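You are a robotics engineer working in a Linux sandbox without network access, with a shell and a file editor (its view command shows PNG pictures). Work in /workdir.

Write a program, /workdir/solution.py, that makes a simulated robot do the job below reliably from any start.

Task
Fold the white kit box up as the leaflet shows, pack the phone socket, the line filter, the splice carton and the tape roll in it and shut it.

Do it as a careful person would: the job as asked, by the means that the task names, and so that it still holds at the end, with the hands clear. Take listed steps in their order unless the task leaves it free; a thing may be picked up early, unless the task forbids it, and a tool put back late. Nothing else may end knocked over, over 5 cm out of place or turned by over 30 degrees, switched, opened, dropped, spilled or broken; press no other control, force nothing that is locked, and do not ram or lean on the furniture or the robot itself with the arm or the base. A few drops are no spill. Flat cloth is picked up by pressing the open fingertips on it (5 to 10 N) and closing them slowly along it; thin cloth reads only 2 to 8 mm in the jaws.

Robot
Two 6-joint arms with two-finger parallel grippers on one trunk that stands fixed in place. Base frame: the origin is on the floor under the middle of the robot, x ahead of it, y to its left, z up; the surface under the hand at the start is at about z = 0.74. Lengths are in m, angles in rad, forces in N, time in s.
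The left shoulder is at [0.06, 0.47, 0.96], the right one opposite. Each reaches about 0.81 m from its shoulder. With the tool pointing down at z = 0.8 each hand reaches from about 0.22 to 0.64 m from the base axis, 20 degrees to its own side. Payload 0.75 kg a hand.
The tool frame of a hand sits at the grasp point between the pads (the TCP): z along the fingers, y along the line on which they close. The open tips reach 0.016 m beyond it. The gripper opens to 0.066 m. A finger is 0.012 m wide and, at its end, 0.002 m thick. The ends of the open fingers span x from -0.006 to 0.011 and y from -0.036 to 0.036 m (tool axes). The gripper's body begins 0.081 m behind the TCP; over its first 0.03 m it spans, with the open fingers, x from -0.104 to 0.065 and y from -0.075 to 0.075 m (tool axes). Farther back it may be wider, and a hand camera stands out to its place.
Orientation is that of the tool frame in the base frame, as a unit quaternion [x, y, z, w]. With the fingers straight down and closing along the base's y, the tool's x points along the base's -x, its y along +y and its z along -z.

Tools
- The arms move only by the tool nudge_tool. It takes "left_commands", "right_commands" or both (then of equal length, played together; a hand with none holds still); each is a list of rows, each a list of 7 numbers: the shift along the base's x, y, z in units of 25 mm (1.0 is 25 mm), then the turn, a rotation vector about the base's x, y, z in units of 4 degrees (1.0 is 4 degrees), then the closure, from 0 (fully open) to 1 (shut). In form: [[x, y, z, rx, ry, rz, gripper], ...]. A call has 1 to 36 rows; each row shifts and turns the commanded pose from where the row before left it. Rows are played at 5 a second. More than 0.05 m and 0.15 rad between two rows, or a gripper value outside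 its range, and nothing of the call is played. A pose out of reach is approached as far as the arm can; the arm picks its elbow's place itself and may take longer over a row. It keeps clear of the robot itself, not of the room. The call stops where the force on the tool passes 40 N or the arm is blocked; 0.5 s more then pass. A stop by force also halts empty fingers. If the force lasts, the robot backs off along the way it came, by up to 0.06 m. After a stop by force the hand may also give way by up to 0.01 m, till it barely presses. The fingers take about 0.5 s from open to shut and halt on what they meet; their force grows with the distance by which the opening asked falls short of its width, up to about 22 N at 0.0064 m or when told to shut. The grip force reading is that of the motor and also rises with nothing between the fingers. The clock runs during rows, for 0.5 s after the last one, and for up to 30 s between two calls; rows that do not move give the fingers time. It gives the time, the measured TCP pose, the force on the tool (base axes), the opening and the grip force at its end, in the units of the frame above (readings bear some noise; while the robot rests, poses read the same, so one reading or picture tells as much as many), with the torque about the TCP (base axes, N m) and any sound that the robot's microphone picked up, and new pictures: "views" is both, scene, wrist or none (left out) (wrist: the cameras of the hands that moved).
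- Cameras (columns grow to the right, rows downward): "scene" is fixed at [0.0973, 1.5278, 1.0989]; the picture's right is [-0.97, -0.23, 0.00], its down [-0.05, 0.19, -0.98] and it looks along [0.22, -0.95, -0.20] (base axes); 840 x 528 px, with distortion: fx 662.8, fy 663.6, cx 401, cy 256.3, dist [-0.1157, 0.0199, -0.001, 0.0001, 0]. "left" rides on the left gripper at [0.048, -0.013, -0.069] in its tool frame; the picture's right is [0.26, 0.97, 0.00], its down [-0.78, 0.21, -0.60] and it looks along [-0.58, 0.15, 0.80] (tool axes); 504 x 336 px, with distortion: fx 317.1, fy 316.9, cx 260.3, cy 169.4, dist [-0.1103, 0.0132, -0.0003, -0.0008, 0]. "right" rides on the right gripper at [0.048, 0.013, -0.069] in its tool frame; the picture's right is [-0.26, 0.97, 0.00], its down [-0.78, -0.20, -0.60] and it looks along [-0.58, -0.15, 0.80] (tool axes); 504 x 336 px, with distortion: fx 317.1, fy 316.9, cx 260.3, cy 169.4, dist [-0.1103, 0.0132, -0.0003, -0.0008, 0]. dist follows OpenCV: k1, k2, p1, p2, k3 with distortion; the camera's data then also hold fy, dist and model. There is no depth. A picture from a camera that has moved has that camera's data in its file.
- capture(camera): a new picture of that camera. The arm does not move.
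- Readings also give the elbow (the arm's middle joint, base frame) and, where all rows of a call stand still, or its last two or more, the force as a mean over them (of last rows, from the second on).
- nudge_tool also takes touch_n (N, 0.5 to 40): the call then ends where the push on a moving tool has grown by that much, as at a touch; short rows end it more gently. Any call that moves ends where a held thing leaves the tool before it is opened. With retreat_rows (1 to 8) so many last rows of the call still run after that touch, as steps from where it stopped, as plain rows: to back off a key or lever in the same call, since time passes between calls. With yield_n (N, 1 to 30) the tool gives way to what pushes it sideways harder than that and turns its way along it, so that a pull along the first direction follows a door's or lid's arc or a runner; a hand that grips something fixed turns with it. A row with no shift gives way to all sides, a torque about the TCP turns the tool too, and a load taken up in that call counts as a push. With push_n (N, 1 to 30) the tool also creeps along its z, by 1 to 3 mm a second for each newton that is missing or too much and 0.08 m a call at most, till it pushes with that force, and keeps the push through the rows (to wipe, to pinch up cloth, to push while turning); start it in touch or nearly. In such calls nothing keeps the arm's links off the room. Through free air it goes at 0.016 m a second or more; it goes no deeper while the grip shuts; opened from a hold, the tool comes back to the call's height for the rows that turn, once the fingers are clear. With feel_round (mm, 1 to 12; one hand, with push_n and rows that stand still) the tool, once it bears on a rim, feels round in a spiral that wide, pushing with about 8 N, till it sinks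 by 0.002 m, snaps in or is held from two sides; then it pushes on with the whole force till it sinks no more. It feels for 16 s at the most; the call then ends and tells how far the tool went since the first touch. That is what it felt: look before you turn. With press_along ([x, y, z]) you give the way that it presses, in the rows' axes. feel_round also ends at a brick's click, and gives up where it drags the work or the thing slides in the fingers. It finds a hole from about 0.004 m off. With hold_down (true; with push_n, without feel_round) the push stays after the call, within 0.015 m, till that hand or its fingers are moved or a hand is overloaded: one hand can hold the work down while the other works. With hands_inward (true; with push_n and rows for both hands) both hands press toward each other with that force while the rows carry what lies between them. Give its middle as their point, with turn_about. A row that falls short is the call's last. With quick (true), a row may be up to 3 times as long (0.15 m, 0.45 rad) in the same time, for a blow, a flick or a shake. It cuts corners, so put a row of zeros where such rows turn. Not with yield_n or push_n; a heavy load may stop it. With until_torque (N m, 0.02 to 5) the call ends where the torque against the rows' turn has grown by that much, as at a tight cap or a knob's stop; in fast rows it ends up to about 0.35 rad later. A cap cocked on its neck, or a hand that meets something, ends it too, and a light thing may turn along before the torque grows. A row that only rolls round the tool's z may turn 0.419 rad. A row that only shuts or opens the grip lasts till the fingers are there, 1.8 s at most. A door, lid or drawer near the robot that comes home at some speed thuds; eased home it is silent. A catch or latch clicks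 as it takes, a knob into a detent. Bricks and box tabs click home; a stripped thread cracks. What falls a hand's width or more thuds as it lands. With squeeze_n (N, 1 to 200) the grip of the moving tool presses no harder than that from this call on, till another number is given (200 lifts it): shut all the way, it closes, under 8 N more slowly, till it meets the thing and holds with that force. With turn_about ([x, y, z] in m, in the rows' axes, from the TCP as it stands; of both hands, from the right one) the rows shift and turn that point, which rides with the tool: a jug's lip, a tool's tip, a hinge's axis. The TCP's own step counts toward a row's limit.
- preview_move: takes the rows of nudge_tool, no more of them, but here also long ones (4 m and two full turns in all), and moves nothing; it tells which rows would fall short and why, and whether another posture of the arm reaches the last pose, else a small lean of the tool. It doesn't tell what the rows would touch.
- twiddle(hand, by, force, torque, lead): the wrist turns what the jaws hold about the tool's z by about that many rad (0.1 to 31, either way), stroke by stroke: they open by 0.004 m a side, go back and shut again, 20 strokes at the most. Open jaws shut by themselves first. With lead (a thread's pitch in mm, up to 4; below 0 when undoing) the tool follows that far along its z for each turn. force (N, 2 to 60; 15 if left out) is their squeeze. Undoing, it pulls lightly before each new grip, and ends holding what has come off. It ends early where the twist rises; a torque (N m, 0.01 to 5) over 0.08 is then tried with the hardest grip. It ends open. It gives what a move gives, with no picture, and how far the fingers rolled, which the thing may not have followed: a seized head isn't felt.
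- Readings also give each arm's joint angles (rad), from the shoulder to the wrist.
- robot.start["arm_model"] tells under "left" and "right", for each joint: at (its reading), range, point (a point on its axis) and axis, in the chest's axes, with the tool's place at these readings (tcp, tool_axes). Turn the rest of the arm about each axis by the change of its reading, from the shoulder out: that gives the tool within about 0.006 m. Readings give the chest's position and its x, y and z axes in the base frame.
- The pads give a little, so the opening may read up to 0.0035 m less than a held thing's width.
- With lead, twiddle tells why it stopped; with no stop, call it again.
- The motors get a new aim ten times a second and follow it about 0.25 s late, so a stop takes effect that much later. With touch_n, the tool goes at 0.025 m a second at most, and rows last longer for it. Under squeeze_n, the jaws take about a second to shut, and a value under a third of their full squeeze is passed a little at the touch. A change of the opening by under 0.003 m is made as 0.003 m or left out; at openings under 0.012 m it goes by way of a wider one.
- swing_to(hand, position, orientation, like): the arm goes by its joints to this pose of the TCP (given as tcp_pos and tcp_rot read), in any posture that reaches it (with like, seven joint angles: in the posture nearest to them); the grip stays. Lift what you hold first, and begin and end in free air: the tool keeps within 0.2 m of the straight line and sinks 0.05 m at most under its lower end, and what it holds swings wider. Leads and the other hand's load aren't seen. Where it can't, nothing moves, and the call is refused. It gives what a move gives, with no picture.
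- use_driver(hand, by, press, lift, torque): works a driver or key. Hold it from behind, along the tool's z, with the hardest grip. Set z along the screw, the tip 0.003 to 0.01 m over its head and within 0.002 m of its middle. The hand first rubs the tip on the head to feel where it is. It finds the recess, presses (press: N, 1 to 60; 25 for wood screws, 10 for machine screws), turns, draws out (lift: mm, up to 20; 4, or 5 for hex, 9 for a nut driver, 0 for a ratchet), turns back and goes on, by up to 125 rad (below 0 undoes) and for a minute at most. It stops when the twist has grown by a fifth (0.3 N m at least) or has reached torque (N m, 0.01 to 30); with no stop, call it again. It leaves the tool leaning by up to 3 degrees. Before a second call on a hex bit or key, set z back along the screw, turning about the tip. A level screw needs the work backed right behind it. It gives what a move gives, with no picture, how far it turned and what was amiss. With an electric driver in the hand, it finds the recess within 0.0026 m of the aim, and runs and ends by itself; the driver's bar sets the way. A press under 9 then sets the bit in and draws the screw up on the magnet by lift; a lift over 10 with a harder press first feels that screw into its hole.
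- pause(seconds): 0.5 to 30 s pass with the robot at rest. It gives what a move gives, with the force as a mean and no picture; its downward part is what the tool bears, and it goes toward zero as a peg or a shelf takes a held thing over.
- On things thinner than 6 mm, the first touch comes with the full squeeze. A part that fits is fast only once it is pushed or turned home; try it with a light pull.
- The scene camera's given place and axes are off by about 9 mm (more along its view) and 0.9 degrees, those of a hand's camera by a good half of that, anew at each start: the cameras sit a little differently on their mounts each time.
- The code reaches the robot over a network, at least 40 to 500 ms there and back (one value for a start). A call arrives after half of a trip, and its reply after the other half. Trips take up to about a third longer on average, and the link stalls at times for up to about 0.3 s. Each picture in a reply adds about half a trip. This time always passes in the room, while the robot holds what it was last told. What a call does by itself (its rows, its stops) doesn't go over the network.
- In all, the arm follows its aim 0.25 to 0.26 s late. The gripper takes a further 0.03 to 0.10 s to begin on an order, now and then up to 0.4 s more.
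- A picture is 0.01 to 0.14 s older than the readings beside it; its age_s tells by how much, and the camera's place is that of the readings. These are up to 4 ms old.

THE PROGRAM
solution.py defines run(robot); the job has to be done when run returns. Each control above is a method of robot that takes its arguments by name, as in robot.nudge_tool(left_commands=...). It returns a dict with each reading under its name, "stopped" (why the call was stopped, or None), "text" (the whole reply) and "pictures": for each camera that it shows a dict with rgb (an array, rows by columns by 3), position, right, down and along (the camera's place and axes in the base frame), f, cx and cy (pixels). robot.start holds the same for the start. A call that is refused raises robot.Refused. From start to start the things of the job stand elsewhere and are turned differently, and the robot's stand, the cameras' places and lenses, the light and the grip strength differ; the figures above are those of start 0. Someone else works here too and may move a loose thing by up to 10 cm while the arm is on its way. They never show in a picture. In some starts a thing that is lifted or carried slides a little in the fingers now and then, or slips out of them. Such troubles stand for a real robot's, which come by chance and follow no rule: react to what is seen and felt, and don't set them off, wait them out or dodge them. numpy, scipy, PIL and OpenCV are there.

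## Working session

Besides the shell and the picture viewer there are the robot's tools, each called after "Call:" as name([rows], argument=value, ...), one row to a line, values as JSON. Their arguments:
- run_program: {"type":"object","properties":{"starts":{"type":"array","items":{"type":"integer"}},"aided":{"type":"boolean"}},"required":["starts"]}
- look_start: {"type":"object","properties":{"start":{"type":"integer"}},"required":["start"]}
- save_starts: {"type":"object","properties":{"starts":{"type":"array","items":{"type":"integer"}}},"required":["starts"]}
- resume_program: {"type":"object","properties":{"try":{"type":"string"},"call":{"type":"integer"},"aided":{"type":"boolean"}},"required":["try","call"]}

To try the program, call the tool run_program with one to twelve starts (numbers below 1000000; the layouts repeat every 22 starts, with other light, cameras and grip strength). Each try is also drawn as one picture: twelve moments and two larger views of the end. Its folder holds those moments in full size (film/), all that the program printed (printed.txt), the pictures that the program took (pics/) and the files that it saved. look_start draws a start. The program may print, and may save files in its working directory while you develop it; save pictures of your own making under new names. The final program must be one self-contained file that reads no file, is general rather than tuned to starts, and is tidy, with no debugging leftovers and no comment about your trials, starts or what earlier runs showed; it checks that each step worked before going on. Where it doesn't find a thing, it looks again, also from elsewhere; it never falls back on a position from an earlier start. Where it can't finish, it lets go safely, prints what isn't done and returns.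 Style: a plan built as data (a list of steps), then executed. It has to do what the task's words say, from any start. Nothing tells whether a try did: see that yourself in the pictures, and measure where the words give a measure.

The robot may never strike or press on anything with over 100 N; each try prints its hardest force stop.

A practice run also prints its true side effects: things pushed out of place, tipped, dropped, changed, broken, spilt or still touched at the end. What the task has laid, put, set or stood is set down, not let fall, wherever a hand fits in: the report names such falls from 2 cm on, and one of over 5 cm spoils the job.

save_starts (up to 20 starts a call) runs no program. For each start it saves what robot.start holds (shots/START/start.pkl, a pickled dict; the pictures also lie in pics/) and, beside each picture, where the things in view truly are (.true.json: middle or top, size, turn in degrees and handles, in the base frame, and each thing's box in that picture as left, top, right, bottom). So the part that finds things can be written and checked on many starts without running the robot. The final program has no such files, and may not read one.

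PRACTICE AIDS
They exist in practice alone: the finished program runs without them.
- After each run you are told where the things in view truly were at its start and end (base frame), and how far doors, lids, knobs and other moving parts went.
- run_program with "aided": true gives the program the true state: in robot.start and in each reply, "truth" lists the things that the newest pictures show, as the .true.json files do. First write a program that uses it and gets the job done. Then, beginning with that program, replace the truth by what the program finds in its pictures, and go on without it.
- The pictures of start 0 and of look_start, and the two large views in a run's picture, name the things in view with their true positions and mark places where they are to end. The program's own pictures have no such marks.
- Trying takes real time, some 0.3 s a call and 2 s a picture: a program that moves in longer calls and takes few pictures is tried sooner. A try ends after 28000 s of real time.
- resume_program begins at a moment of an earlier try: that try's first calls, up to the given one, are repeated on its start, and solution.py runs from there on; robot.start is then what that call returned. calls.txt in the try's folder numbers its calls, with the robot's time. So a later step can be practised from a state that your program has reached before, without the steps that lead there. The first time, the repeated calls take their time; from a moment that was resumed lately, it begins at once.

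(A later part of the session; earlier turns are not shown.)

```bash
cd /workdir; cat fake.py; cat src/z_dev.py
```

```text
# kinematic dry run without pictures: python3 fake.py START   (runs solution.py in /tmp/fSTART)
import sys,os,pickle,json,glob
os.environ['START']=sys.argv[1]; os.environ['FAKE']='1'; D_=f'/tmp/f{sys.argv[1]}'; os.makedirs(D_,exist_ok=True); os.chdir(D_); exec(compile(open(os.environ.get('SOL','/workdir/solution.py')).read(),'/workdir/solution.py','exec'))
TRUE={}
for f in glob.glob(f'/workdir/shots/{START%22}/pics/*.true.json'):
    t=json.load(open(f)); TRUE.update({x['name']:x for x in (t['things'] if isinstance(t,dict) else t)})
WORLD={n:Item(n,TRUE[n]['centre'][0]*1000,TRUE[n]['centre'][1]*1000,TRUE[n]['yaw']) for n in SIZES if n in TRUE}
HID=pickle.load(open('/workdir/runs/033_start14/cal.pkl','rb'))['cams']
def frames():
    f=sys._getframe(1)
    while f: yield f; f=f.f_back
class Fake:
    Refused=type('Refused',(Exception,),{})
    def __init__(s):
        s.d=pickle.load(open(f'/workdir/shots/{START%22}/start.pkl','rb')); s.arm={h:Arm(h,s.d) for h in SIDE}; s.q={h:a.q for h,a in s.arm.items()}; s.T={h:a.forward(a.q) for h,a in s.arm.items()}
        s.shot=s.d.pop('pictures'); s.t=0; s.S={h:200 for h in SIDE}; s.start=dict(s.rep(),pictures=s.shot)
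    def rep(s,pics=(),text=''):
        d=dict(s.d,text=text,stopped=None,time_s=s.t)
        for h in SIDE: T=s.arm[h].forward(s.q[h]); d[h+'_tcp_pos']=T[:3,3]/1000; d[h+'_tcp_rot']=Rotation.from_matrix(T[:3,:3]).as_quat(); d[h+'_joint angles']=np.insert(s.q[h],2,0)
        d['pictures']={h:s.shot[h] for h in pics}; return d
    def capture(s,camera): return dict(pictures={camera:s.shot[camera]})
    def swing_to(s,hand,position,orientation,like): s.q[hand]=np.delete(like,2); s.T[hand]=s.arm[hand].forward(s.q[hand]); s.t+=2; return s.rep()
    def nudge_tool(s,**k):
        moved=[h for h in SIDE if h+'_commands' in k]; F={f.f_code.co_name:f for f in frames()}; who=[n for n in F if n not in('nudge_tool','g','call','play','move','travel')][:2]
        for h in moved:
            a=s.arm[h]; Q=[s.q[h]]; s.S[h]=k.get('squeeze_n',s.S[h]); mine=JOB.rig.arms[h]; low=9e9; near=9e9
            for r in k[h+'_commands']:
                r=np.array(r); T=s.T[h]; T=s.T[h]=pose(T[:3,3]+r[:3]*25,expr(np.radians(r[3:6]*4))@T[:3,:3]); q=a.inverse(T,Q[-1]); assert q is not None,'out of reach'; Q.append(q)
                w=min(66,66*(1-r[6])+8*(s.S[h]<100))
                if 'transfer' in F and w<30: w=F['transfer'].f_locals['move'].span
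                s.d[h+'_opening']=w/1000; s.d[h+'_gripper_force']=min(s.S[h],22); tips=carry(T,TIP)
                if tips[2]<830: near=min(near,carry(T,-EZ*130)[0],tips[0]-10)
            s.q[h]=mine.aim.copy(); Q=np.array(Q); v=np.abs(np.diff(Q,axis=0)).max(); m=np.abs(Q[:,4]).min()
            if v>.3 or m<.1 or k.get('quick') or near<205: say(f'   ~ {who} {h} n{len(Q)-1} maxstep {v:.2f} min q4 {m:.2f} near {min(near,999):.0f}',k.get('quick',''))
        s.t+=.2*len(k[moved[0]+'_commands'])+.8
        if 'transfer' in F and 'down' in F['transfer'].f_locals: m=F['transfer'].f_locals['move']; WORLD[m.goal.name]=m.goal
        return s.rep(moved if k.get('views') else (),'heard: click, click' if 'click_tabs' in F else '')
def _add(c,picture,box,slack): c.views.append(0); c.tints=(.96,.6); return True
def _adj(c,box,free): c.misfits=[]; return box
def _ff(c): c.hidden=HID[c.arm.name][3]
Camera.add_view,Camera.adjust,Camera.find_fingers=_add,_adj,_ff
b=TRUE['white kit box']
def find_blank(job): return Box(b['centre'][0]*1000,b['centre'][1]*1000,b['yaw'])
def locate_box(pictures,box,loose):
    free=Freedom(box,loose); d=free.doubts(sum(free.promise(p) for p in pictures)).max()
    say(f'  d{d:.1f}' + '+' * (len(pictures) - 1), *[AB[n] for n in loose]) if d>1.1 or len(pictures)>1 else 0
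    return Fit(box.but(angles={'wall top':min(box.angles['wall top'],8)} if 'wall top' in loose and len(loose)==1 else {}),1,1,d)
def find_item(p,name,known=None):
    if name not in WORLD: return None,0
    px=p.project(WORLD[name].points()); return WORLD[name],(p.shows(px)&(sample(p.fingers,px)==0)).mean()*.7
def bare_bench(p):
    px=p.project(GRID+EZ*BENCH); return p.shows(px)&(sample(p.fingers,px)==0)&(GRID[...,0]>280)&(GRID[...,0]<600)&(GRID[...,1]>-300)
Job.note_item=_note
run(Fake()); print(''.join(l[:170].rstrip()+'\n' for l in open('out.txt')))


import os, pickle, time, traceback
OUT = open('out.txt', 'w')
_m = re.search(r'(\d+)_start(\d+)', os.getcwd())
RUN, START = (int(_m[1]), int(_m[2])) if _m else (0, int(os.environ.get('START', 14)))
def say(*a): print(*a, file=OUT, flush=True)
def r1(v, n=1): return np.round(np.asarray(v, float), n).tolist()
AB = {'left side':'LS','right side':'RS','left front ear':'LFE','right front ear':'RFE','left back ear':'LBE','right back ear':'RBE','front wall':'FW','wall top':'WT','inner wall':'IW','back wall':'BW','lid':'LID','left lid wing':'LW','right lid wing':'RW','lid flap':'FL'}
class Log:
    def __init__(s, robot):
        s.r = robot; s.start = robot.start; s.Refused = robot.Refused; s.log = [('start', {}, dict(robot.start, pictures=dict(robot.start.get('pictures', {}))))]; s.truth = {}; s.take(robot.start)
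    def hook(s, n, k, r): pass
    def take(s, r):
        if 'truth' in r: s.truth = {t['name'].replace('white kit box ', '').replace('white kit box', 'box'): t for t in r['truth']}
    def __getattr__(s, n):
        f = getattr(s.r, n)
        def g(**k):
            r = f(**k); s.log.append((n, k, dict(r, pictures=dict(r.get('pictures') or {})))); s.take(r); s.hook(n, k, r)
            if n == 'nudge_tool':
                x = [l for l in r['text'].split('\n') if l and not l.startswith(('left_', 'right_', 'time', 'chest', 'left joints', 'right joints', 'stops so', 'picture')) and '.png' not in l]
                if x: say('   !', OFFSET + len(s.log) - 1, re.sub(r'\(the readings.*?\)', '', ' '.join(x))[:130])
            return r
        return g
def true_box(job):
    th = job.rig.robot.truth
    if 'box' not in th: return None
    if 'back wall' not in th and 'lid' in th:
        p = (np.array(th['lid']['pivot']) - th['box']['centre']) * 1000; p = turn(EZ, -th['box']['yaw']) @ p; th['back wall'] = dict(now=np.degrees(np.arctan2(p[2], p[1] - 94.6)), pivot=None)
    if 'lid' not in th and 'lid flap' in th:
        p = (np.array(th['lid flap']['pivot']) - th['box']['centre']) * 1000; p = turn(EZ, -th['box']['yaw']) @ p - EY * 94.6; lid = np.degrees(np.arccos(np.clip((p[1:] @ p[1:] - 52.1 ** 2 - 182 ** 2) / (2 * 52.1 * 182), -1, 1))) * (norm(p[1:]) < 230)
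        th['lid'] = dict(now=lid, pivot=None); th.setdefault('back wall', dict(now=np.degrees(np.arctan2(p[2], p[1]) - np.arctan2(182 * sind(lid), 52.1 + 182 * cosd(lid))), pivot=None))
    b = th['box']; flat = lambda *n: all(k in th and abs(th[k]['now']) < 2 for k in n)
    ref = {'left side': (-91, 0), 'right side': (91, 0), 'front wall': (0, -94.5), 'back wall': (0, 94.6)}
    if flat('front wall'): ref['wall top'] = (0, -146.6)
    if flat('back wall'): ref['lid'] = (0, 146.7)
    a = np.array([(0, 0)] + [v for k, v in ref.items() if k in th and th[k]['pivot'] is not None]); c = np.array([b['centre'][:2]] + [th[k]['pivot'][:2] for k in ref if k in th and th[k]['pivot'] is not None]) * 1000
    yaw = np.degrees(np.angle((((c - c.mean(0)) @ [1, 1j]) * ((a - a.mean(0)) @ [1, -1j])).sum())) if len(a) > 2 else b['yaw']
    return Box(*(c.mean(0) - turn(EZ, yaw)[:2, :2] @ a.mean(0)), yaw, {k: th[k]['now'] if k in th and k != 'floor' else job.box.angles[k] for k in PANELS})
TRACE = open('trace.txt', 'w'); STATES = {}; OFFSET = 0; FAKE = os.environ.get('FAKE'); RESUME = None; STOP = None; SNAP = ()
import sys
def angles_text(th, only=None): return ' '.join(f"{v}{th[k]['now']:.0f}" for k, v in AB.items() if k in th and abs(th[k]['now']) > 1.5 and (not only or k in only))
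def call_no(job): return OFFSET + len(job.rig.robot.log) - 1
def box_error(job):
    b = true_box(job) if job.box else None
    if b is None or not hasattr(job, 'D'): return b, ''
    E = inv(job.box.frame) @ job.D @ b.frame; th = job.rig.robot.truth
    return b, f"{E[0,3]:.1f},{E[1,3]:.1f},{heading(E):.1f}" + (f" tilt{th['box']['tilt']}" if th['box']['tilt'] > 1 else '')
def trace(job, n, k, r):
    if 'left_tcp_pos' not in r or job.box is None: return
    f = sys._getframe(2); names = []
    while f and len(names) < 2:
        if f.f_code.co_name not in ('g', 'call', 'play', 'move', 'hook', '<lambda>', 'travel', 'wrapped'): names.append(f'{f.f_code.co_name}:{f.f_lineno}')
        f = f.f_back
    t = f"c{call_no(job)} t{r['time_s']:.0f} {' '.join(names)}"; B = inv(job.box.frame)
    for a in job.rig.arms.values():
        if a.name + '_commands' in k or k.get('hand') == a.name:
            a.read(r); t += f" {a.name[0]}{str([round(v) for v in carry(B @ a.true_pose(), TIP)]).replace(' ', '')}e{str([round(v) for v in a.miss()]).replace(' ', '')} w{a.opening:.1f}/{a.width:.0f} g{a.squeeze:.0f} F{norm(a.felt):.0f}"
    print(t, '|', box_error(job)[1], angles_text(job.rig.robot.truth), file=TRACE, flush=True)
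_locate, _look, _note, _plan, _calibrate = locate_box, Job.look, Job.note_item, plan_transfer, calibrate
def locate_box(pictures, box, loose):
    job = JOB; before = job.box; f = _locate(pictures, box, loose); job.box = f.box
    b, e = box_error(job); job.box = before; th = job.rig.robot.truth
    keep(job, pictures[-1], 'look', prior=vars(box), loose=dict(loose), n=len(pictures))
    say(f"  look c{call_no(job)}" + '+' * (len(pictures) - 1), f"{f.share:.2f} d{f.doubt:.1f}", e, *[f"{AB[n]}{f.box.angles[n]:.0f}" + (f"/{th[n]['now'] + (th['inner wall']['now'] if n == 'wall top' and 'inner wall' in th else 0):.0f}" if n in th else '') for n in loose])
    return f
LOOKS = []
def keep(job, picture, kind, **more):
    c = next(c for c in job.cameras.values() if c.last is picture); b = true_box(job) if hasattr(job, 'D') else None; th = job.rig.robot.truth
    if b: F = job.D @ b.frame; b = dict(x=F[0, 3], y=F[1, 3], yaw=heading(F), angles=b.angles)
    items = {n: (*carry(job.D, np.array(th[n]['centre']) * 1000), th[n]['yaw'] + heading(job.D), th[n].get('tilt')) for n in SIZES if n in th and hasattr(job, 'D')}
    LOOKS.append(dict(kind=kind, call=call_no(job), hand=c.arm.name, rgb=picture.rgb, focal=picture.focal, centre=picture.centre, dist=picture.dist, pose=picture.pose, q=picture.q,
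                      fingers=picture.fingers, tints=c.tints, true=b, seen=[k for k in PANELS if k in th], items=items, box=vars(job.box), known={n: (i.x, i.y, i.yaw) for n, i in job.items.items()}, **more))
def note_item(job, picture, name):
    if not LOOKS or LOOKS[-1]['rgb'] is not picture.rgb: keep(job, picture, 'item', name=name, who=sys._getframe(1).f_code.co_name)
    old = dict(job.items); r = _note(job, picture, name); th = job.rig.robot.truth
    if name in th and hasattr(job, 'D'):
        c = carry(job.D, np.array(th[name]['centre']) * 1000); t = Item(name, c[0], c[1], th[name]['yaw'] + heading(job.D)); px = picture.project(t.points()); vis = (picture.shows(px) & (sample(picture.fingers, px) == 0)).mean()
        if r: i = job.items[name]; say(f"  see c{call_no(job)} {name[:6]} {i.x:.0f},{i.y:.0f} e{np.hypot(i.x - t.x, i.y - t.y):.0f},{0 if i.round else (i.yaw - t.yaw + 45) % 90 - 45:.0f}")
        elif vis > .9: say(f"  MISS c{call_no(job)} {name[:6]} {t.x:.0f},{t.y:.0f}")
    elif r: i = job.items[name]; say(f"  see c{call_no(job)} {name[:6]} {i.x:.0f},{i.y:.0f}")
    return r
Job.note_item = note_item
def plan_transfer(job, arm, item, places, tilt):
    t = time.time(); m = _plan(job, arm, item, places, tilt)
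    say(f"  plan {arm.name[0]} {item.name[:6]} n{len(places)}", f"tilt{np.degrees(np.arccos(-m.pose[2, 2])):.0f} skew{m.item.yaw - item.yaw:.0f} -> {m.goal.x:.0f},{m.goal.y:.0f}" if m else None, f't{time.time() - t:.0f}' * (time.time() - t > 3)); return m
ARM_KEYS = ('command', 'aim', 'width', 'force', 'drift', 'bias', 'adrift')
def dump(job, k):
    return pickle.dumps(dict(k=k, arms={n: {k: getattr(a, k) for k in ARM_KEYS} for n, a in job.rig.arms.items()}, box=job.box and vars(job.box), clicks=job.rig.clicks, D=getattr(job, 'D', None),
        cams={a.name: (c.values, c.mount, c.tints, c.hidden) for a, c in job.cameras.items()}, items={n: (i.x, i.y, i.yaw) for n, i in job.items.items()}, rest=dict(lost=job.lost, bare=job.bare, searched=job.searched, stirred=job.stirred, unsure=job.unsure, attempt=job.attempt)))
def load(job, data):
    d = pickle.loads(data); job.box = Box(**d['box']); job.rig.clicks = d['clicks']; vars(job).update(d['rest']); job.items = {n: Item(n, *v) for n, v in d['items'].items()}
    if d['D'] is not None: job.D = d['D']
    for a, c in job.cameras.items():
        v, c.mount, c.tints, c.hidden = d['cams'][a.name]; c.adopt(v); c.last.fingers = c.hidden; vars(a).update(d['arms'][a.name])
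    return d['k']
def logged(k, step):
    def work(job, *a):
        if job.box: STATES[call_no(job)] = dump(job, k)
        if job.attempt == 0: say(f"# {k} {step.goal} c{call_no(job)} t{job.rig.reply['time_s']:.0f}")
        if STOP is not None and k >= STOP: raise KeyboardInterrupt
        try: r = step.work(job, *a)
        except Trouble as e: say(f'  TROUBLE c{call_no(job)}', e); raise
        if k == 0 and true_box(job): job.D = job.box.frame @ inv(true_box(job).frame)
        if step.work is calibrate: c = job.cameras[job.rig.arms[a[0]]]; say('  cal', len(c.views), r1(c.misfits, 0))
        if r and k in SNAP: job.rig.robot.capture(camera='scene')
        return r
    return step._replace(work=work)
_run, _init = run, Job.__init__
def run(robot):
    global OFFSET
    L = Log(robot); t = time.time(); PLAN[:] = [logged(k, s) for k, s in enumerate(PLAN)]
    if RESUME: OFFSET = RESUME[1]; L.start = dict(robot.start, pictures=pickle.load(open(f'/workdir/runs/{RESUME[0]:03d}_start{START}/first.pkl', 'rb')))
    pickle.dump(L.start['pictures'], open('first.pkl', 'wb'))
    def init(job, robot):
        global JOB
        JOB = job; _init(job, robot); L.hook = lambda n, k, r: trace(job, n, k, r)
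        if RESUME:
            for c in job.cameras.values(): c.last.rgb = c.last.rgb
            del PLAN[:load(job, pickle.load(open(f'/workdir/runs/{RESUME[0]:03d}_start{START}/states.pkl', 'rb'))[RESUME[1]])]
    Job.__init__ = init
    try: _run(L)
    except KeyboardInterrupt: pass
    except Exception: say(traceback.format_exc()[-900:])
    finally: pickle.dump(LOOKS, open('looks.pkl', 'wb')); pickle.dump(STATES, open('states.pkl', 'wb')); pickle.dump(L.log, open('log.pkl', 'wb')); say('real', round(time.time() - t), 'sim', JOB.rig.reply.get('time_s'), '|', angles_text(L.truth))
```

```bash
cd /workdir; cat src/a_motion.py
```

```text
"""Fold the white kit box, pack the four things in it and shut it.

Lengths are in mm and forces in N. Fold angles are in degrees, joint angles in rad.
"""
import re
from collections import namedtuple
from contextlib import contextmanager, suppress
from itertools import islice, product

import cv2
import numpy as np
from scipy.optimize import least_squares
from scipy.spatial.transform import Rotation


class Trouble(Exception):
    """A step cannot go on as planned."""


# ---------------------------------------------------------------- geometry

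EX, EY, EZ = np.eye(3)
inv, norm = np.linalg.inv, np.linalg.norm


def sind(a):
    return np.sin(np.radians(a))


def cosd(a):
    return np.cos(np.radians(a))


def unit(v):
    return np.asarray(v, float) / norm(v)


def expr(v):
    return cv2.Rodrigues(np.array(v, float))[0]


def logr(R):
    return Rotation.from_matrix(R).as_rotvec()


def turn(axis, degrees):
    return expr(np.asarray(axis) * np.radians(degrees))


def pose(p=(0, 0, 0), R=np.eye(3)):
    T = np.eye(4)
    T[:3, :3], T[:3, 3] = R, p
    return T


def twist(x):
    """The pose given by a shift and a rotation vector."""
    return pose(x[:3], expr(x[3:]))


def carry(T, points):
    return np.asarray(points, float) @ T[:3, :3].T + T[:3, 3]


def heading(T):
    return np.degrees(np.arctan2(T[1, 0], T[0, 0]))


def tool_axes(fingers, closing):
    z = unit(fingers)
    y = unit(closing - z * (closing @ z))
    return np.array([np.cross(y, z), y, z]).T


# ---------------------------------------------------------------- the arms

SIDE = {"left": 1, "right": -1}
UPPER_ARM, FOREARM, HAND = np.array([59.55, 0, 300]), 300, 200
SHOULDER = np.array([60, 470, 960])
LIMITS = np.array([[-3.05, 3.05], [-1.815, 1.22], [.3, 3.1], [-3.05, 3.05], [-1.83, 2.19], [-3.05, 3.05]])
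SAG = np.array([0, 2.9, 2.9, 8, 8, 0]) * 1e-6                # rad per N mm of the links' weight
FRICTION = np.array([4, 4.5, 6, 3, 3, 5]) * 1e-3             # rad by which a moving joint trails
GEAR_FRICTION = np.array([0, 1.15, .9, 0, 0, 0]) * 1e-6      # and more of that per N mm of load
COMPLIANCE = np.array([10.5, 3.8, 4.4, 13, 27, 50]) * 1e-6      # rad per N mm of load
TIP = np.array([3.2, 0, 15.3])                        # between the fingertips, tool axes
TIP_THICKNESS, TIP_WIDTH, OPEN = 2.16, 9.7, 66
RECESS = .1                                           # slope at which a finger's inner face recedes from its tip
FULL_SQUEEZE = 200
DOWN = np.diag([-1., 1, -1])

# A waypoint: tool pose, opening, force on the work, number of rows. None keeps what was.
Via = namedtuple("Via", "pose width force rows", defaults=(None,) * 4)


def placed(tips, R):
    """The tool pose with these axes that has the fingertips at this point."""
    return pose(np.asarray(tips, float) - R @ TIP, R)


def leaning(closing, roll=0, pitch=0):
    """Axes of a tool that points down and closes along this direction, rolled about x and then pitched about y."""
    closing = unit(closing)
    return tool_axes(closing * sind(roll) - EZ * cosd(roll), closing * cosd(roll) + EZ * sind(roll)) @ turn(EY, pitch)


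def flipped(R):
    """The same grasp with the fingers changed over."""
    return R * [-1, -1, 1]


def about_y(a):
    c, s = np.cos(a), np.sin(a)
    return np.array([[c, 0, s], [0, 1, 0], [-s, 0, c]])


def about_z(a):
    c, s = np.cos(a), np.sin(a)
    return np.array([[c, -s, 0], [s, c, 0], [0, 0, 1]])


class Arm:
    """One arm's kinematics, their calibration, and the offsets that make the soft joints track."""

    def __init__(self, name, reading):
        self.name, self.side = name, SIDE[name]
        self.shoulder = SHOULDER * [1, self.side, 1]
        self.offsets, self.base, self.tool = np.zeros(6), np.eye(4), np.eye(4)
        self.read(reading)
        self.resync()
        self.width = self.opening
        self.command = self.forward(self.q - self.sag(self.q))

    def links(self, q):
        s = self.side
        R0 = about_z(-s * q[0])
        R1 = R0 @ about_y(q[1])
        R2 = R1 @ about_y(q[2])
        R3 = R2 @ about_z(-s * q[3])
        R4 = R3 @ about_y(q[4])
        R5 = R4 @ about_z(-s * q[5])
        elbow = self.shoulder + R1 @ UPPER_ARM
        wrist = elbow + R2[:, 2] * FOREARM
        points = np.array([self.shoulder, self.shoulder, elbow, wrist, wrist, wrist])
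        axes = np.array([-s * EZ, R0[:, 1], R1[:, 1], -s * R2[:, 2], R3[:, 1], -s * R4[:, 2]])
        return pose(wrist + R5[:, 2] * HAND, R5), points, axes

    def forward(self, q):
        return self.links(q)[0]

    def inverse(self, T, near=None):
        s, upper = self.side, norm(UPPER_ARM)
        w = T[:3, 3] - T[:3, 2] * HAND - self.shoulder
        c = (w @ w - upper ** 2 - FOREARM ** 2) / (2 * upper * FOREARM)
        if abs(c) > 1:
            return None
        bend, crank = np.arccos(c), np.arctan2(UPPER_ARM[0], UPPER_ARM[2])
        q0 = -s * np.arctan2(w[1], w[0])
        q1 = np.arctan2(norm(w[:2]), w[2]) - np.arctan2(FOREARM * np.sin(bend), upper + FOREARM * c) - crank
        q2 = bend + crank
        M = (about_z(-s * q0) @ about_y(q1 + q2)).T @ T[:3, :3]
        a, b, g = np.arctan2(M[1, 2], M[0, 2]), np.arccos(np.clip(M[2, 2], -1, 1)), np.arctan2(M[2, 1], -M[2, 0])
        plain = np.array([q0, q1, q2, -s * a, b, -s * g])
        if near is None:
            return plain
        both = [plain, np.array([q0, q1, q2, -s * (a + np.pi), -b, -s * (g + np.pi)])]
        for q in both:
            q[[3, 5]] += 2 * np.pi * np.round((near - q)[[3, 5]] / (2 * np.pi))
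        return min(both, key=lambda q: np.abs(q - near).sum())

    def weight(self, q):
        T, points, axes = self.links(q)
        masses = [(.9, points[1:3].mean(0), 2), (.7, points[2:4].mean(0), 3), (.9, points[3] + T[:3, :3] @ [10, 0, 90], 6)]
        torque = np.zeros(6)
        for kg, at, joints in masses:
            torque[:joints] += (np.cross(axes, at - points) @ (-9.81 * kg * EZ))[:joints]
        return torque

    def sag(self, q):
        return SAG * self.weight(q)

    def miss(self):
        """How far the fingertips are from where they are meant to be."""
        return carry(self.true_pose(), TIP) - carry(self.true_pose(self.aim), TIP)

    def read(self, reading):
        value = lambda key: np.array(reading[f"{self.name}_{key}"], float)
        self.reported = pose(value("tcp_pos") * 1000, Rotation.from_quat(value("tcp_rot")).as_matrix())
        coarse = np.delete(value("joint angles"), 2)
        fine = self.inverse(self.reported, coarse)
        self.q = fine if fine is not None and np.abs(fine - coarse).max() < .01 else coarse
        self.opening, self.squeeze, self.felt = float(value("opening")) * 1000, float(value("gripper_force")), value("force")

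    def resync(self):
        """After a stop the commanded pose is only roughly known."""
        self.command, self.aim, self.adrift = self.forward(self.q), self.q.copy(), True
        self.drift, self.bias, self.force = np.zeros(6), np.zeros(6), np.zeros(3)

    def true_pose(self, q=None):
        return self.base @ self.forward((self.q if q is None else q) + self.offsets) @ self.tool

    def joints_for(self, T, near=None):
        q = self.inverse(inv(self.base) @ T @ inv(self.tool), None if near is None else near + self.offsets)
        return None if q is None else q - self.offsets

    def solve(self, T, near=None):
        q = self.joints_for(T, near)
        if q is None or (q < LIMITS[:, 0] + .03).any() or (q > LIMITS[:, 1] - .03).any():
            raise Trouble(f"the {self.name} hand does not reach {np.round(T[:3, 3])}")
        return q

    def room(self, poses):
        """The smallest margin to a joint's limit or a straight wrist along these poses."""
        q, margin = None, 9
        for T in poses:
            q = self.joints_for(T, q)
            if q is None:
                return -9
            margin = min(margin, (q - LIMITS[:, 0]).min(), (LIMITS[:, 1] - q).min(), abs(q[4]) - .1)
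        return margin

    def easiest(self, ways, poses_of):
        """Of several ways to make a stroke, the one that leaves most room. Earlier ones are preferred."""
        def merit(numbered):
            poses = poses_of(numbered[1])
            room = self.room(poses)
            spin = abs(self.joints_for(poses[0])[5]) if room > 0 else 0
            return min(room, .28) - .004 * numbered[0] - .01 * spin
        return max(enumerate(ways), key=merit)[1]

    def row(self, q, width, force, next_q):
        """One row of nudge_tool, led by the sag, the friction and the wanted force."""
        T, points, axes = self.links(q)
        torque = np.cross(axes, carry(T, TIP) - points) @ force
        step, pressing = q - self.aim, np.sign(torque) * (np.abs(torque) > 1000)
        self.drift = np.clip(self.drift + step / np.where(pressing, .003, .001), -1, 1)
        yielding = (step * pressing < -1e-4) & ((next_q - q) * pressing < 1e-4)
        self.drift = np.where((pressing != 0) & ~yielding, pressing, self.drift)
        before, weight = self.command, self.weight(q)
        friction = (FRICTION + GEAR_FRICTION * np.abs(weight - torque)) * self.drift
        self.command = self.forward(q - SAG * weight + friction + self.bias + COMPLIANCE * torque)
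        self.aim, self.width, self.force = q, width, force
        shift = (self.command - before)[:3, 3] / 25
        spin = np.degrees(logr(self.command[:3, :3] @ before[:3, :3].T)) / 4
        return [*map(float, shift), *map(float, spin), float(np.clip(1 - width / OPEN, 0, 1))]

    def path(self, vias, step=20, spin=.1):
        """Rows (joints, opening, force) that take the fingertips along straight lines."""
        q, width, force, rows = self.aim, self.width, self.force, []
        for via in vias:
            via = via if isinstance(via, Via) else Via(via)
            A = self.true_pose(q)
            B = A if via.pose is None else via.pose
            width1 = width if via.width is None else via.width
            force1 = force if via.force is None else np.asarray(via.force, float)
            a, b, v = carry(A, TIP), carry(B, TIP), logr(B[:3, :3] @ A[:3, :3].T)
            n = via.rows or int(max(1, np.ceil(norm(b - a) / step), np.ceil(norm(v) / spin)))
            t = 0
            while t < 1 - 1e-6:
                dt = min(1 / n, 1 - t)
                while True:
                    R = expr(v * (t + dt)) @ A[:3, :3]
                    q1 = self.solve(pose(a + (b - a) * (t + dt) - R @ TIP, R), q)
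                    if np.abs(q1 - q).max() < .18 or dt < .02 / n:
                        break
                    dt *= .7
                t, q = t + dt, q1
                rows.append((q, width + (width1 - width) * t, force + (force1 - force) * t))
            width, force = width1, force1
        return rows

    def joint_path(self, q, width=None, floor=None):
        """Rows that go to these joint angles through free air, the fingertips no lower than floor."""
        width = self.width if width is None else width
        start = self.aim
        n = int(np.abs((q - start) * [1, 1, 1, .7, .7, .6]).max() / .07) + 1
        while True:
            qs = [start + (q - start) * k / n for k in range(n + 1)]
            if floor is not None:
                qs[1:-1] = [self.lifted(u, floor) for u in qs[1:-1]]
            Ts = [self.forward(u) for u in qs]
            if all(norm(logr(A[:3, :3] @ B[:3, :3].T)) < .115 and norm((A - B)[:3, 3]) < 32 for A, B in zip(Ts, Ts[1:])):
                return [(u, self.width + (width - self.width) * k / n, np.zeros(3)) for k, u in enumerate(qs) if k]
            n += 1

    def lifted(self, q, floor):
        T = self.true_pose(q)
        short = floor - carry(T, TIP)[2]
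        up = self.joints_for(pose(EZ * short) @ T, q) if short > 0 else None
        return q if up is None or np.abs(up - q).max() > .5 else up


class Rig:
    """Plays paths on the robot and keeps the arms' readings."""

    def __init__(self, robot):
        self.robot, self.reply, self.clicks = robot, robot.start, 0
        self.arms = {name: Arm(name, robot.start) for name in SIDE}
        self.left, self.right = self.arms["left"], self.arms["right"]

    def call(self, control, **arguments):
        try:
            self.note(getattr(self.robot, control)(**arguments))
        except self.robot.Refused as refusal:
            for arm in self.arms.values():
                arm.resync()
            raise Trouble(f"a move was refused: {refusal}") from refusal

    def note(self, reply):
        self.reply, self.clicks = reply, self.clicks + "".join(re.findall("heard:.*", reply["text"])).count("click")
        for arm in self.arms.values():
            arm.read(reply)

    def play(self, paths, may_stop=False, **options):
        """Play rows for one arm or both. Returns whether they ran to their end."""
        n = max(map(len, paths.values())) + 2 * ("views" in options)
        paths = {arm: rows + rows[-1:] * (n + 1 - len(rows)) for arm, rows in paths.items()}
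        i = 0
        while i < n:
            chunk = range(i, min(i + 36, n))
            rows = {f"{arm.name}_commands": [arm.row(*p[k], p[k + 1][0]) for k in chunk] for arm, p in paths.items()}
            extra = {key: value for key, value in options.items() if key != "views" or chunk.stop == n}
            if any(norm(r[:3]) > 1.95 or norm(r[3:6]) > 2.1 for hand in rows.values() for r in hand):
                extra["quick"] = True
            self.call("nudge_tool", **rows, **extra)
            i, text = chunk.stop, self.reply["text"]
            if self.reply["stopped"] or "out of reach" in text:
                for arm in self.arms.values():
                    if arm not in paths and arm.force.any():
                        paths[arm] = [(arm.aim, arm.width, arm.force)] * (n + 1)
                    arm.resync()
                slipped = re.search(r"stopped in row (\d+).*held thing left", text)
                if may_stop:
                    return False
                if not slipped:
                    raise Trouble(f"a move was stopped: {self.reply['stopped'] or 'out of reach'}")
                i = chunk.start + int(slipped[1])
        return True

    def move(self, arm, *vias, step=20, spin=.1, **options):
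        return self.play({arm: arm.path(vias, step, spin)}, **options)

    def travel(self, arm, T, width=None, **options):
        """Go to a pose by the joints, no lower than its two ends."""
        if arm.adrift:
            self.swing(arm, arm.true_pose(), arm.q)
        floor = min(carry(T, TIP)[2], carry(arm.true_pose(arm.aim), TIP)[2])
        arm.bias = np.zeros(6)
        return self.play({arm: arm.joint_path(arm.solve(T), width, floor)}, **options)

    def swing(self, arm, T, near=None):
        """Go to a pose in the robot's own way; afterwards the commanded pose is known exactly."""
        q = arm.solve(T, near)
        C = arm.forward(q)
        self.call("swing_to", hand=arm.name, position=list(C[:3, 3] / 1000), like=list(np.insert(q, 2, 0)),
                  orientation=list(Rotation.from_matrix(C[:3, :3]).as_quat()))
        arm.resync()
        arm.command, arm.adrift = C, False

    def settle(self, arm, within=1.0, tries=2):
        """Take out what is left of the fingertips' error at the end of a move."""
        for _ in range(tries):
            if norm(arm.miss()) < within:
                return
            error = arm.aim - arm.q
            large = np.abs(error) > .0012
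            arm.bias += np.where(large & (np.sign(error) * arm.drift > .9), .9 * error, 0)
            arm.drift = np.where(large, np.sign(error), arm.drift)
            self.play({arm: [(arm.aim, arm.width, arm.force)] * 2})
```

```bash
cd /workdir; cat src/c_setup.py src/d_strokes.py
```

```text
# ---------------------------------------------------------------- keeping track

# Where to look for the things, in this order (base frame).
LOOKOUTS = [(420, -90), (540, -130), (420, -240), (540, 30), (380, 40), (600, 220), (420, 300), (560, -300), (420, 660), (600, 450)]
CLEARLY = .55    # the score from which a thing counts as seen
INSIDE = 82      # how far from the floor's middle a thing may reach, clear of the wings and the flap


def cells(points):
    """The indices of the grid's cells under these points."""
    index = np.round((np.asarray(points)[..., :2] - GRID[0, 0, :2]) / 3).astype(int)
    return tuple(np.clip(index, 0, np.array(GRID.shape[:2]) - 1).T)


def heights_of(points):
    """How high these points stand over the bench in and beside each cell of the grid."""
    heights = np.zeros(GRID.shape[:2], np.float32)
    np.maximum.at(heights, cells(points), points[:, 2] - BENCH)
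    return cv2.dilate(heights, square(3))


def distance_from(mask):
    return 3 * cv2.distanceTransform(np.uint8(~mask), cv2.DIST_L2, 5)


class Job:
    """The robot, its cameras, and what is known of the box, the things and the bench."""

    def __init__(self, robot):
        self.rig = Rig(robot)
        self.left, self.right = self.rig.left, self.rig.right
        self.cameras = {arm: Camera(self.rig, arm) for arm in (self.left, self.right)}
        self.box, self.stirred, self.unsure = None, False, {}
        self.items, self.lost = {}, {}
        self.bare, self.searched = np.zeros((2, *GRID.shape[:2]), bool)
        self.attempt = 0

    def other(self, arm):
        return self.right if arm is self.left else self.left

    def calibrated(self):
        return [arm for arm, camera in self.cameras.items() if camera.hidden is not None]

    def heights(self, without=None):
        return heights_of(np.concatenate([self.box.points()] + [item.points() for name, item in self.items.items() if name != without]))

    def park(self, arm):
        T = placed([300, 400 * arm.side, 1000], DOWN)
        if arm.adrift or norm((arm.true_pose(arm.aim) - T)[:3, 3]) > 40:
            self.rig.travel(arm, T, squeeze_n=FULL_SQUEEZE)

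    def withdraw(self):
        """Ease off, let go, and take both hands up and away."""
        self.stirred = True
        for arm in (self.right, self.left):
            T = arm.true_pose()
            if arm.adrift:
                arm.width = arm.opening
            if carry(T, TIP)[2] < BENCH + 170:
                back = T @ pose(-EZ * 70)
                for via in (Via(T, min(arm.opening + 12 * (arm.squeeze > 3), OPEN), EZ * 0, 3), back, pose(EZ * 60) @ back):
                    with suppress(Trouble):
                        self.rig.move(arm, via, may_stop=True, squeeze_n=FULL_SQUEEZE)
        for arm in (self.right, self.left):
            with suppress(Trouble):
                self.park(arm)

    def touch(self, *panels, between=(-4, 104)):
        """Note that the box and these panels are about to move."""
        self.stirred = True
        self.unsure.update(dict.fromkeys(panels, between))

    def assume(self, angles):
        self.box = self.box.but(angles=angles)

    def picture_from(self, arm, T):
        self.park(self.other(arm))
        self.rig.travel(arm, T, OPEN, views="wrist", squeeze_n=FULL_SQUEEZE)
        picture = self.cameras[arm].take()
        self.bare |= bare_bench(picture)
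        return picture

    def view(self, arm, point, extent, distance, cost, tried=()):
        """A picture of the surroundings of a point, from the pose that costs least with the way to it."""
        camera, floor = self.cameras[arm], max(self.box.points()[:, 2].max(), BENCH + 60) + 60
        options = camera.viewpoints(pose(point), (extent, extent), (distance - 40, distance + 40), floor, 50)
        if not options:
            raise Trouble(f"the {arm.name} camera has no view of {np.round(point)}")
        way = lambda q, start: np.abs((q - start) * [1, 1, 1, .7, .7, .6]).max()
        q = min(options, key=lambda q: cost(camera.pose_at(q)) + .25 * way(q, arm.aim) + sum(way(q, other) < .45 for other in tried))
        return self.picture_from(arm, arm.true_pose(q))

    def view_box(self, boxes, pictures, distance):
        """One more picture of the box, the one that adds most to these, whichever of the boxes is true."""
        freedoms, last = [Freedom(box, self.unsure) for box in boxes], self.cameras[self.left].last
        known = [sum(free.promise(picture) for picture in pictures) for free in freedoms]
        cost = lambda T: np.mean([free.doubts(had + free.promise(last, T)).sum() for free, had in zip(freedoms, known)])
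        placements = boxes[0].placements()
        middles = [carry(placements[name], FACES[name].mean(0)) for name in self.unsure if distance < 400]
        point = np.mean(middles * 2 + [carry(boxes[0].frame, EY * 30)], 0)
        return self.view(self.left, point, 70, distance, cost, [picture.q for picture in pictures])

    def look(self):
        """Find the box and the panels that were touched since the last look, from as many sides as it takes."""
        pictures, boxes, distance = [], [self.box], 290
        for round_ in range(7 * self.stirred):
            pictures = pictures[-2:] + [self.view_box(boxes, pictures[-2:], distance)]
            standing = {name: (angle - 9, angle + 9) for name, angle in self.box.angles.items() if angle > 30 and name not in ROLLED}
            fit = locate_box(pictures, self.box, {**standing, **self.unsure} if round_ > 2 else self.unsure)
            surprising = any(abs(fit.box.angles[name] - self.box.angles[name]) > 25 for name in self.unsure)
            if fit.share > .86 - .04 * round_ and fit.doubt < 1.1 + .4 * round_ and (round_ or not surprising):
                self.box, self.unsure, self.stirred = fit.box, {}, False
                return
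            distance = 290 if fit.share > .6 else 420
            if fit.share > .6:
                self.box = Box(fit.box.x, fit.box.y, fit.box.yaw, self.box.angles)
            boxes = [self.box] + [fit.box] * int(fit.share > .6)
        if self.stirred:
            raise Trouble("the box is not to be made out")

    def angle(self, *panels):
        """How far these panels are folded in all, after a new look if one is due."""
        self.look()
        return sum(self.box.angles[name] for name in panels)

    def note_item(self, picture, name):
        item, score = find_item(picture, name, self.items.get(name))
        if score > CLEARLY:
            self.items[name] = item
            self.lost.pop(name, None)
            self.bare |= distance_from(heights_of(item.points()) > 0) < 10
        return score > CLEARLY

    def survey(self, x, y):
        """Look down at this part of the bench with the nearer camera and note the things there."""
        point = np.array([x, y, BENCH])
        arm = min(self.calibrated(), key=lambda arm: norm(arm.shoulder - point))
        picture = self.view(arm, point, 20, 330, lambda T: 3 * T[2, 2])
        for name in [name for name in SIZES if name not in self.items]:
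            self.note_item(picture, name)
        pixels = picture.project(GRID + EZ * BENCH)
        self.searched |= distance_from(~picture.shows(pixels) | (sample(picture.fingers, pixels) > 0)) > 30

    def lose(self, name, point):
        """Note that a thing is no longer known to be anywhere, but may be near this point."""
        self.items.pop(name, None)
        self.lost[name] = point[:2]

    def packed(self, name):
        return name in self.items and (np.abs(carry(inv(self.box.frame), self.items[name].points())[:, :2]) < INSIDE + 4).all()

    def find(self, name):
        """The thing where it was last seen or put; if that isn't known, look for it all over the bench."""
        near = [self.lost[name] + offset for offset in ([0, 0], [50, -50], [-40, 50])] if name in self.lost else []
        for x, y in near + LOOKOUTS + [(self.box.x, self.box.y)]:
            if name not in self.items:
                with suppress(Trouble):
                    self.survey(x, y)
        if name not in self.items:
            raise Trouble(f"the {name} is not to be seen")
        return self.items[name]


def find_blank(job):
    """Look down from high up, and from other places if need be, till the blank's outline fits."""
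    camera = job.cameras[job.left]
    for x, y, distance in [(420, 230, 470), (420, 120, 430), (420, 350, 430), (470, 230, 400)]:
        T = camera.aim([x, y, CARD_TOP], distance, turn(EY, 12) @ turn(EZ, -15) @ DOWN)
        job.rig.travel(job.left, T, OPEN, views="wrist")
        picture = camera.take()
        guesses = [search_box([picture], Box(x, y - 60, yaw), 204, 20, 12) for yaw in (-40, 0, 40, 80)]
        box = max(guesses, key=lambda guess: guess[1])[0]
        if camera.add_view(picture, box, 24):
            return camera.adjust(box, True)
    raise Trouble("the blank is not to be seen")


def calibrate(job, hand, views):
    """Calibrate an arm and its camera on the blank. The left one finds the blank and so sets the frame for both."""
    rig, arm = job.rig, job.rig.arms[hand]
    camera, sets_frame = job.cameras[arm], arm is job.left
    camera.forget()
    if not sets_frame:
        job.look()
    job.park(job.other(arm))
    box = find_blank(job) if sets_frame else job.box
    for q in camera.plan_views(box, views):
        rig.travel(arm, arm.true_pose(q), OPEN, views="wrist")
        if camera.add_view(camera.take(), box, 60 if len(camera.views) < 4 else 18):
            box = camera.adjust(box, sets_frame)
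    if len(camera.views) < views * .6:
        raise Trouble(f"the {hand} camera saw the blank too seldom")
    camera.find_fingers()
    job.box = box = camera.adjust(box, sets_frame)
    for picture, _, _ in camera.views:
        picture.pose = camera.pose_at(picture.q)
        job.bare |= bare_bench(picture)
    job.bare |= heights_of(box.points()) > 0
    job.touch()
    job.look()
    return norm((job.box.frame - box.frame)[:3, 3]) < 5


# ---------------------------------------------------------------- creasing

# Where on its crease each panel is worked (box axes), and how far the panel reaches from there.
CREASES = {"left side": ((-91, 10), 51.9), "right side": ((91, 10), 51.9), "inner wall": ((0, -149), 53.1),
           "left lid wing": ((-87.5, 255), 45.1), "right lid wing": ((87.5, 255), 45.1), "lid flap": ((0, 328.7), 44.7)}
KEPT, ELASTIC = .587, 12.4    # a fold springs back to KEPT * (its largest angle - ELASTIC)
# The places in front of the robot where the arms reach all that they have to.
CREASING_PLACE, FOLDING_PLACE = Box(385, 165, 0), Box(385, 135, 0)

# Ways to hold on to a panel's edge: squeeze, the anchor's press and inward draw, and whether to halt half way.
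Manner = namedtuple("Manner", "squeeze press draw halts")
MANNERS = [Manner(6, 20, 2, True), Manner(5, 21, 0, False)]


def rest_after(angle):
    return max(0, KEPT * (angle - ELASTIC))


class Crease:
    """Strokes of one hand that fold a panel up from the bench.

    The inner fingertip, the anchor, holds the card down beside the crease. The outer finger takes
    the panel's edge, and the hand rolls about the anchor.
    """

    def __init__(self, job, arm, name, rest):
        self.rig, self.arm, self.rest = job.rig, arm, rest
        point, self.length = CREASES[name]
        self.inset = np.interp(rest, [30, 60], [24, 44])
        self.outward = job.box.frame[:3, :3] @ PANELS[name].outward

        def merit(way):
            self.sense, self.pitch, self.top, shift = way
            self.hinge = carry(job.box.frame, np.r_[point, 0] + EY * shift)
            poses = [self.pose(0, 60, 75)] + [self.pose(roll, 50) for roll in np.linspace(0, self.top, 7)]
            room = self.room = arm.room(poses)
            spin = abs(arm.joints_for(poses[0])[5] - arm.q[5]) if room > 0 else 0
            return min(room, .28) + 4 * min(room, .08) - .003 * (abs(self.pitch) + spin) - .005 * (self.pitch > 0) - .0004 * shift + .024 * self.top
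        tops, shifts = (36,) if name == "inner wall" else (45, 39), (0, 30, 60) if name == "left side" else (0,)
        merit(max(product((1, -1), (0, -12, 12, -20, 20, -28), tops, shifts), key=merit))
        self.press = np.interp(norm((self.hinge - arm.shoulder)[:2]), [250, 450], [11, 14])

    def anchor_point(self, width):
        return TIP - [TIP_WIDTH / 2 * np.sign(self.pitch), self.sense * (width / 2 + TIP_THICKNESS), 0]

    def pose(self, roll, width, up=0):
        c, s = cosd(roll), sind(roll)
        R = tool_axes(self.outward * s - EZ * c, self.sense * (self.outward * c + EZ * s)) @ turn(EY, self.pitch)
        anchor = self.hinge - self.outward * (self.inset + TIP_THICKNESS) + EZ * (up + .5)
        return pose(anchor - R @ self.anchor_point(width), R)

    def measured_inset(self):
        return (self.hinge - carry(self.arm.true_pose(), self.anchor_point(self.arm.opening))) @ self.outward - TIP_THICKNESS

    def gap(self, inset, angle, roll):
        """The opening at which the outer finger holds the panel at this angle, by its edge or with the tip."""
        depth = self.length * sind(angle - roll) - inset * sind(roll)
        by_edge = inset * cosd(roll) + self.length * cosd(angle - roll) + CARD / 2 * sind(angle - roll) - RECESS * max(depth, 0)
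        return max(by_edge, (inset * sind(angle) + CARD) / sind(angle - roll)) if angle - roll > 80 else by_edge

    def move(self, *vias, **options):
        return self.rig.move(self.arm, *vias, **options)

    def seat(self, inset, roll, width, press):
        self.inset = inset
        self.rig.travel(self.arm, self.pose(0, OPEN, 75), OPEN, squeeze_n=FULL_SQUEEZE)
        self.move(Via(self.pose(roll, width, 4), width), Via())
        self.rig.settle(self.arm, 1.2)
        self.move(Via(self.pose(roll, width), rows=1), Via(force=-EZ * press, rows=2))

    def lift(self, manner):
        """Take the panel by its edge and roll it up. Returns the angle at which it should rest."""
        rest, L = self.rest, self.length
        flat, reach = rest < 4, L * cosd(rest)
        seated = min(OPEN - reach - 3.2, 22)
        width, plant = seated + reach + 3, np.interp(rest, [0, 4, 10], [-1.4, -1, .3])
        force = lambda roll: -EZ * np.interp(roll, [15, 40], [manner.press, self.press]) - self.outward * manner.draw
        self.seat(seated, plant, width, manner.press)
        self.move(Via(self.pose(plant, width - 3), width - 10, force(0), 2), Via(rows=4), squeeze_n=5)
        inset = np.clip(self.arm.opening - reach, 1, seated + 4)
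        self.inset = np.clip(self.measured_inset(), seated - 3, seated + 1)
        angle_at = lambda roll: roll + np.degrees(np.arcsin(np.clip(sind(rest) + inset * sind(roll) / L, 0, 1)))
        rolls = np.r_[0, 1, 2.5, 4.5, 7, 10, 13, 16:self.top - 1:3.5, self.top] if flat else np.r_[2, 5:self.top - 1:4, self.top]
        slack = 0
        width_at = lambda roll: self.gap(inset, angle_at(roll), roll) + slack
        for stage in np.split(rolls, [np.searchsorted(rolls, 23.1)] if flat and manner.halts else []):
            done = self.move(*[Via(self.pose(roll, width_at(roll)), width_at(roll) - 8, force(roll), 1) for roll in stage],
                             squeeze_n=manner.squeeze + (stage[-1] < 25), may_stop=True)
            slack += self.arm.opening - width_at(stage[-1])
            if not done or self.arm.squeeze < 1.5:
                break
        self.release()
        return rest_after(angle_at(self.top))

    def release(self):
        """Ease the anchor, let the panel spring back and rise clear of it."""
        T, width = self.arm.true_pose(), self.arm.opening
        aside = T[:3, 1] * self.sense * (OPEN - width) / 2
        self.move(Via(force=-EZ * 6, rows=1), Via(pose(aside / 2) @ T, width + 1, rows=1), Via(pose(aside) @ T, (width + OPEN) / 2, rows=1),
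                  Via(pose(aside + EZ * 3) @ T, OPEN, EZ * 0, 1), pose(aside + EZ * 15 + self.outward * 8) @ T,
                  self.pose(0, OPEN, 70), squeeze_n=FULL_SQUEEZE)

    def fold(self, goal):
        """Push a panel that stands well up past the upright, the further the further in the anchor fits. Returns as lift does."""
        rest = self.rest
        inset = min(OPEN - self.gap(0, rest, 0) - 7, self.length)
        goal = min(goal, np.interp(inset, [15, 30, 42], [128, 140, 175]))
        assist = np.degrees(np.arcsin(np.clip((sind(44) - sind(rest)) * self.length / inset, sind(2), sind(24))))
        freed = assist + np.degrees(np.arcsin(min(1, sind(rest) + inset * sind(assist) / self.length)))
        roll_at = lambda angle: np.clip(angle - 78, np.interp(angle, [rest, freed, freed + 30], [2, assist, 2]), self.top)
        width_at = lambda angle: self.gap(inset, angle, roll_at(angle))
        angles = [rest]
        for angle in np.arange(rest, goal, .25):
            if width_at(angles[-1]) - width_at(angle) > 2.9 or abs(roll_at(angle) - roll_at(angles[-1])) > 3.9:
                angles.append(angle)
        force = lambda angle: -EZ * np.interp(roll_at(angle), [20, 45], [20, 17]) - self.outward * 2
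        at = lambda angle: self.pose(roll_at(angle), width_at(angle))
        self.seat(inset, 2, width_at(rest) + 7, 20)
        rising = [Via(at(a), width_at(a), force(a), 1) for a in angles + [goal]]
        upright = np.searchsorted(angles, 85)
        done = self.move(Via(at(rest), width_at(rest), force(rest), 3), *rising[1:upright], squeeze_n=8, may_stop=True)
        stuck = not done or self.arm.opening > self.arm.width + 16
        if stuck or not self.move(*rising[upright:], Via(), squeeze_n=FULL_SQUEEZE, may_stop=True):
            self.release()
            return rest
        back = [goal] + [a for a in angles[::-2] if a > 80]
        self.move(*[Via(at(a), width_at(late), -EZ * 10, 1) for late, a in zip(back, back[1:])], Via(rows=1))
        width = min(self.gap(inset, rest_after(goal), 2) + 14, OPEN)
        self.move(Via(self.pose(2, width), width - 4, -EZ * 6, 3), Via(self.pose(2, width, 4), width, EZ * 0, 1), self.pose(0, width, 70))
        return rest_after(goal)


def pitched(arm, lean):
    """Box axes of a tool that closes across the box and leans toward its arm's own side, its camera below."""
    return leaning(arm.side * EX, 0, -lean)


def corner(point, R, side):
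    """The pose that puts the fingertips' lower (1) or upper (-1) corners at this point."""
    return placed(np.asarray(point, float) - R[:, 0] * side * TIP_WIDTH / 2, R)


@contextmanager
def holding(job, arm, point, lean, force, width=40):
    """Hold the box down with both fingertips while the other hand works; then take both hands off."""
    rig, T = job.rig, job.box.frame @ corner(point, pitched(arm, lean), 1)
    up = pose(EZ * (100 - point[2]))
    job.park(job.other(arm))
    rig.travel(arm, up @ T, width, squeeze_n=FULL_SQUEEZE)
    job.touch()
    rig.move(arm, pose(EZ * 4) @ T, Via())
    rig.settle(arm)
    rig.move(arm, Via(T, rows=1), Via(force=-EZ * force, rows=3))
    yield job.other(arm)
    job.park(job.other(arm))
    rig.move(arm, Via(force=EZ * 0, rows=2), up @ arm.true_pose(arm.aim))


def drag_nearer(job):
    """Press the fingertips on the blank's floor and draw it a little toward the creasing place."""
    arm, point = job.left, [-40, 70, .5]
    goal = job.box.toward(CREASING_PLACE, 1)
    way = carry(goal.frame, point) - carry(job.box.frame, point)
    shift = way * min(1, 60 / (norm(way) + 1))
    lean = arm.easiest((10, 25, 35, 0), lambda lean: [job.box.frame @ corner(point, pitched(arm, lean), 1)])
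    with holding(job, arm, point, lean, 11):
        job.rig.move(arm, Via(force=shift / 15 - EZ * 11, rows=1), pose(shift) @ arm.true_pose(arm.aim), Via(rows=2), step=12)
        job.box = job.box.but(*shift[:2] * .85)


def slide_box(job, goal):
    """Pinch the standing left side and slide the box to its goal."""
    rig, arm, box, grip = job.rig, job.left, job.box, [-94, 0, 18]
    frames = [box.toward(goal, share).frame for share in np.linspace(0, 1, 7)]
    hands = [f(leaning(EX, 0, pitch)) for pitch in (0, 12, -12, 24, -24, 36, -36) for f in (np.array, flipped)]
    hold = placed(grip, arm.easiest(hands, lambda R: [frame @ placed(grip, R) for frame in frames[::3]]))
    rig.travel(arm, pose(EZ * 70) @ box.frame @ hold, 60, squeeze_n=FULL_SQUEEZE)
    job.touch()
    rig.move(arm, box.frame @ hold, Via())
    rig.move(arm, Via(width=0, rows=4), Via(rows=2))
    job.box = box.toward(goal, 1)
    rig.move(arm, *[pose(EZ * 2) @ frame @ hold for frame in frames], goal.frame @ hold, Via(), step=12, spin=.05)
    rig.settle(arm)
    rig.move(arm, Via(width=56, rows=4), pose(EZ * 70) @ goal.frame @ hold)


def bring_to(job, place, within=(10, 10, 3)):
    job.look()
    if (np.abs([job.box.x - place.x, job.box.y - place.y, job.box.yaw - place.yaw]) < within).all():
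        return True
    slide_box(job, place)


def crease(job, name, enough, over, place=CREASING_PLACE):
    """Work a panel with the left hand till it rests at this angle, at this place or wherever the blank lies. A fold goes no further than over."""
    panels = ["wall top"] if name == "inner wall" else [name]
    rest = job.angle(*panels)
    if rest >= enough:
        return True
    if not place or bring_to(job, place, (22, 22, 7)):
        stroke = Crease(job, job.left, name, max(rest, 0))
        if not place and stroke.room < .2 - .02 * job.attempt:
            return drag_nearer(job)
        job.touch(*panels)
        if rest >= 37 and name.endswith("side"):
            job.touch(*family(name)[1:], between=(-40, 8))
        job.assume({panels[0]: stroke.lift(MANNERS[job.attempt % 2]) if rest < 37 else stroke.fold(over)})
```

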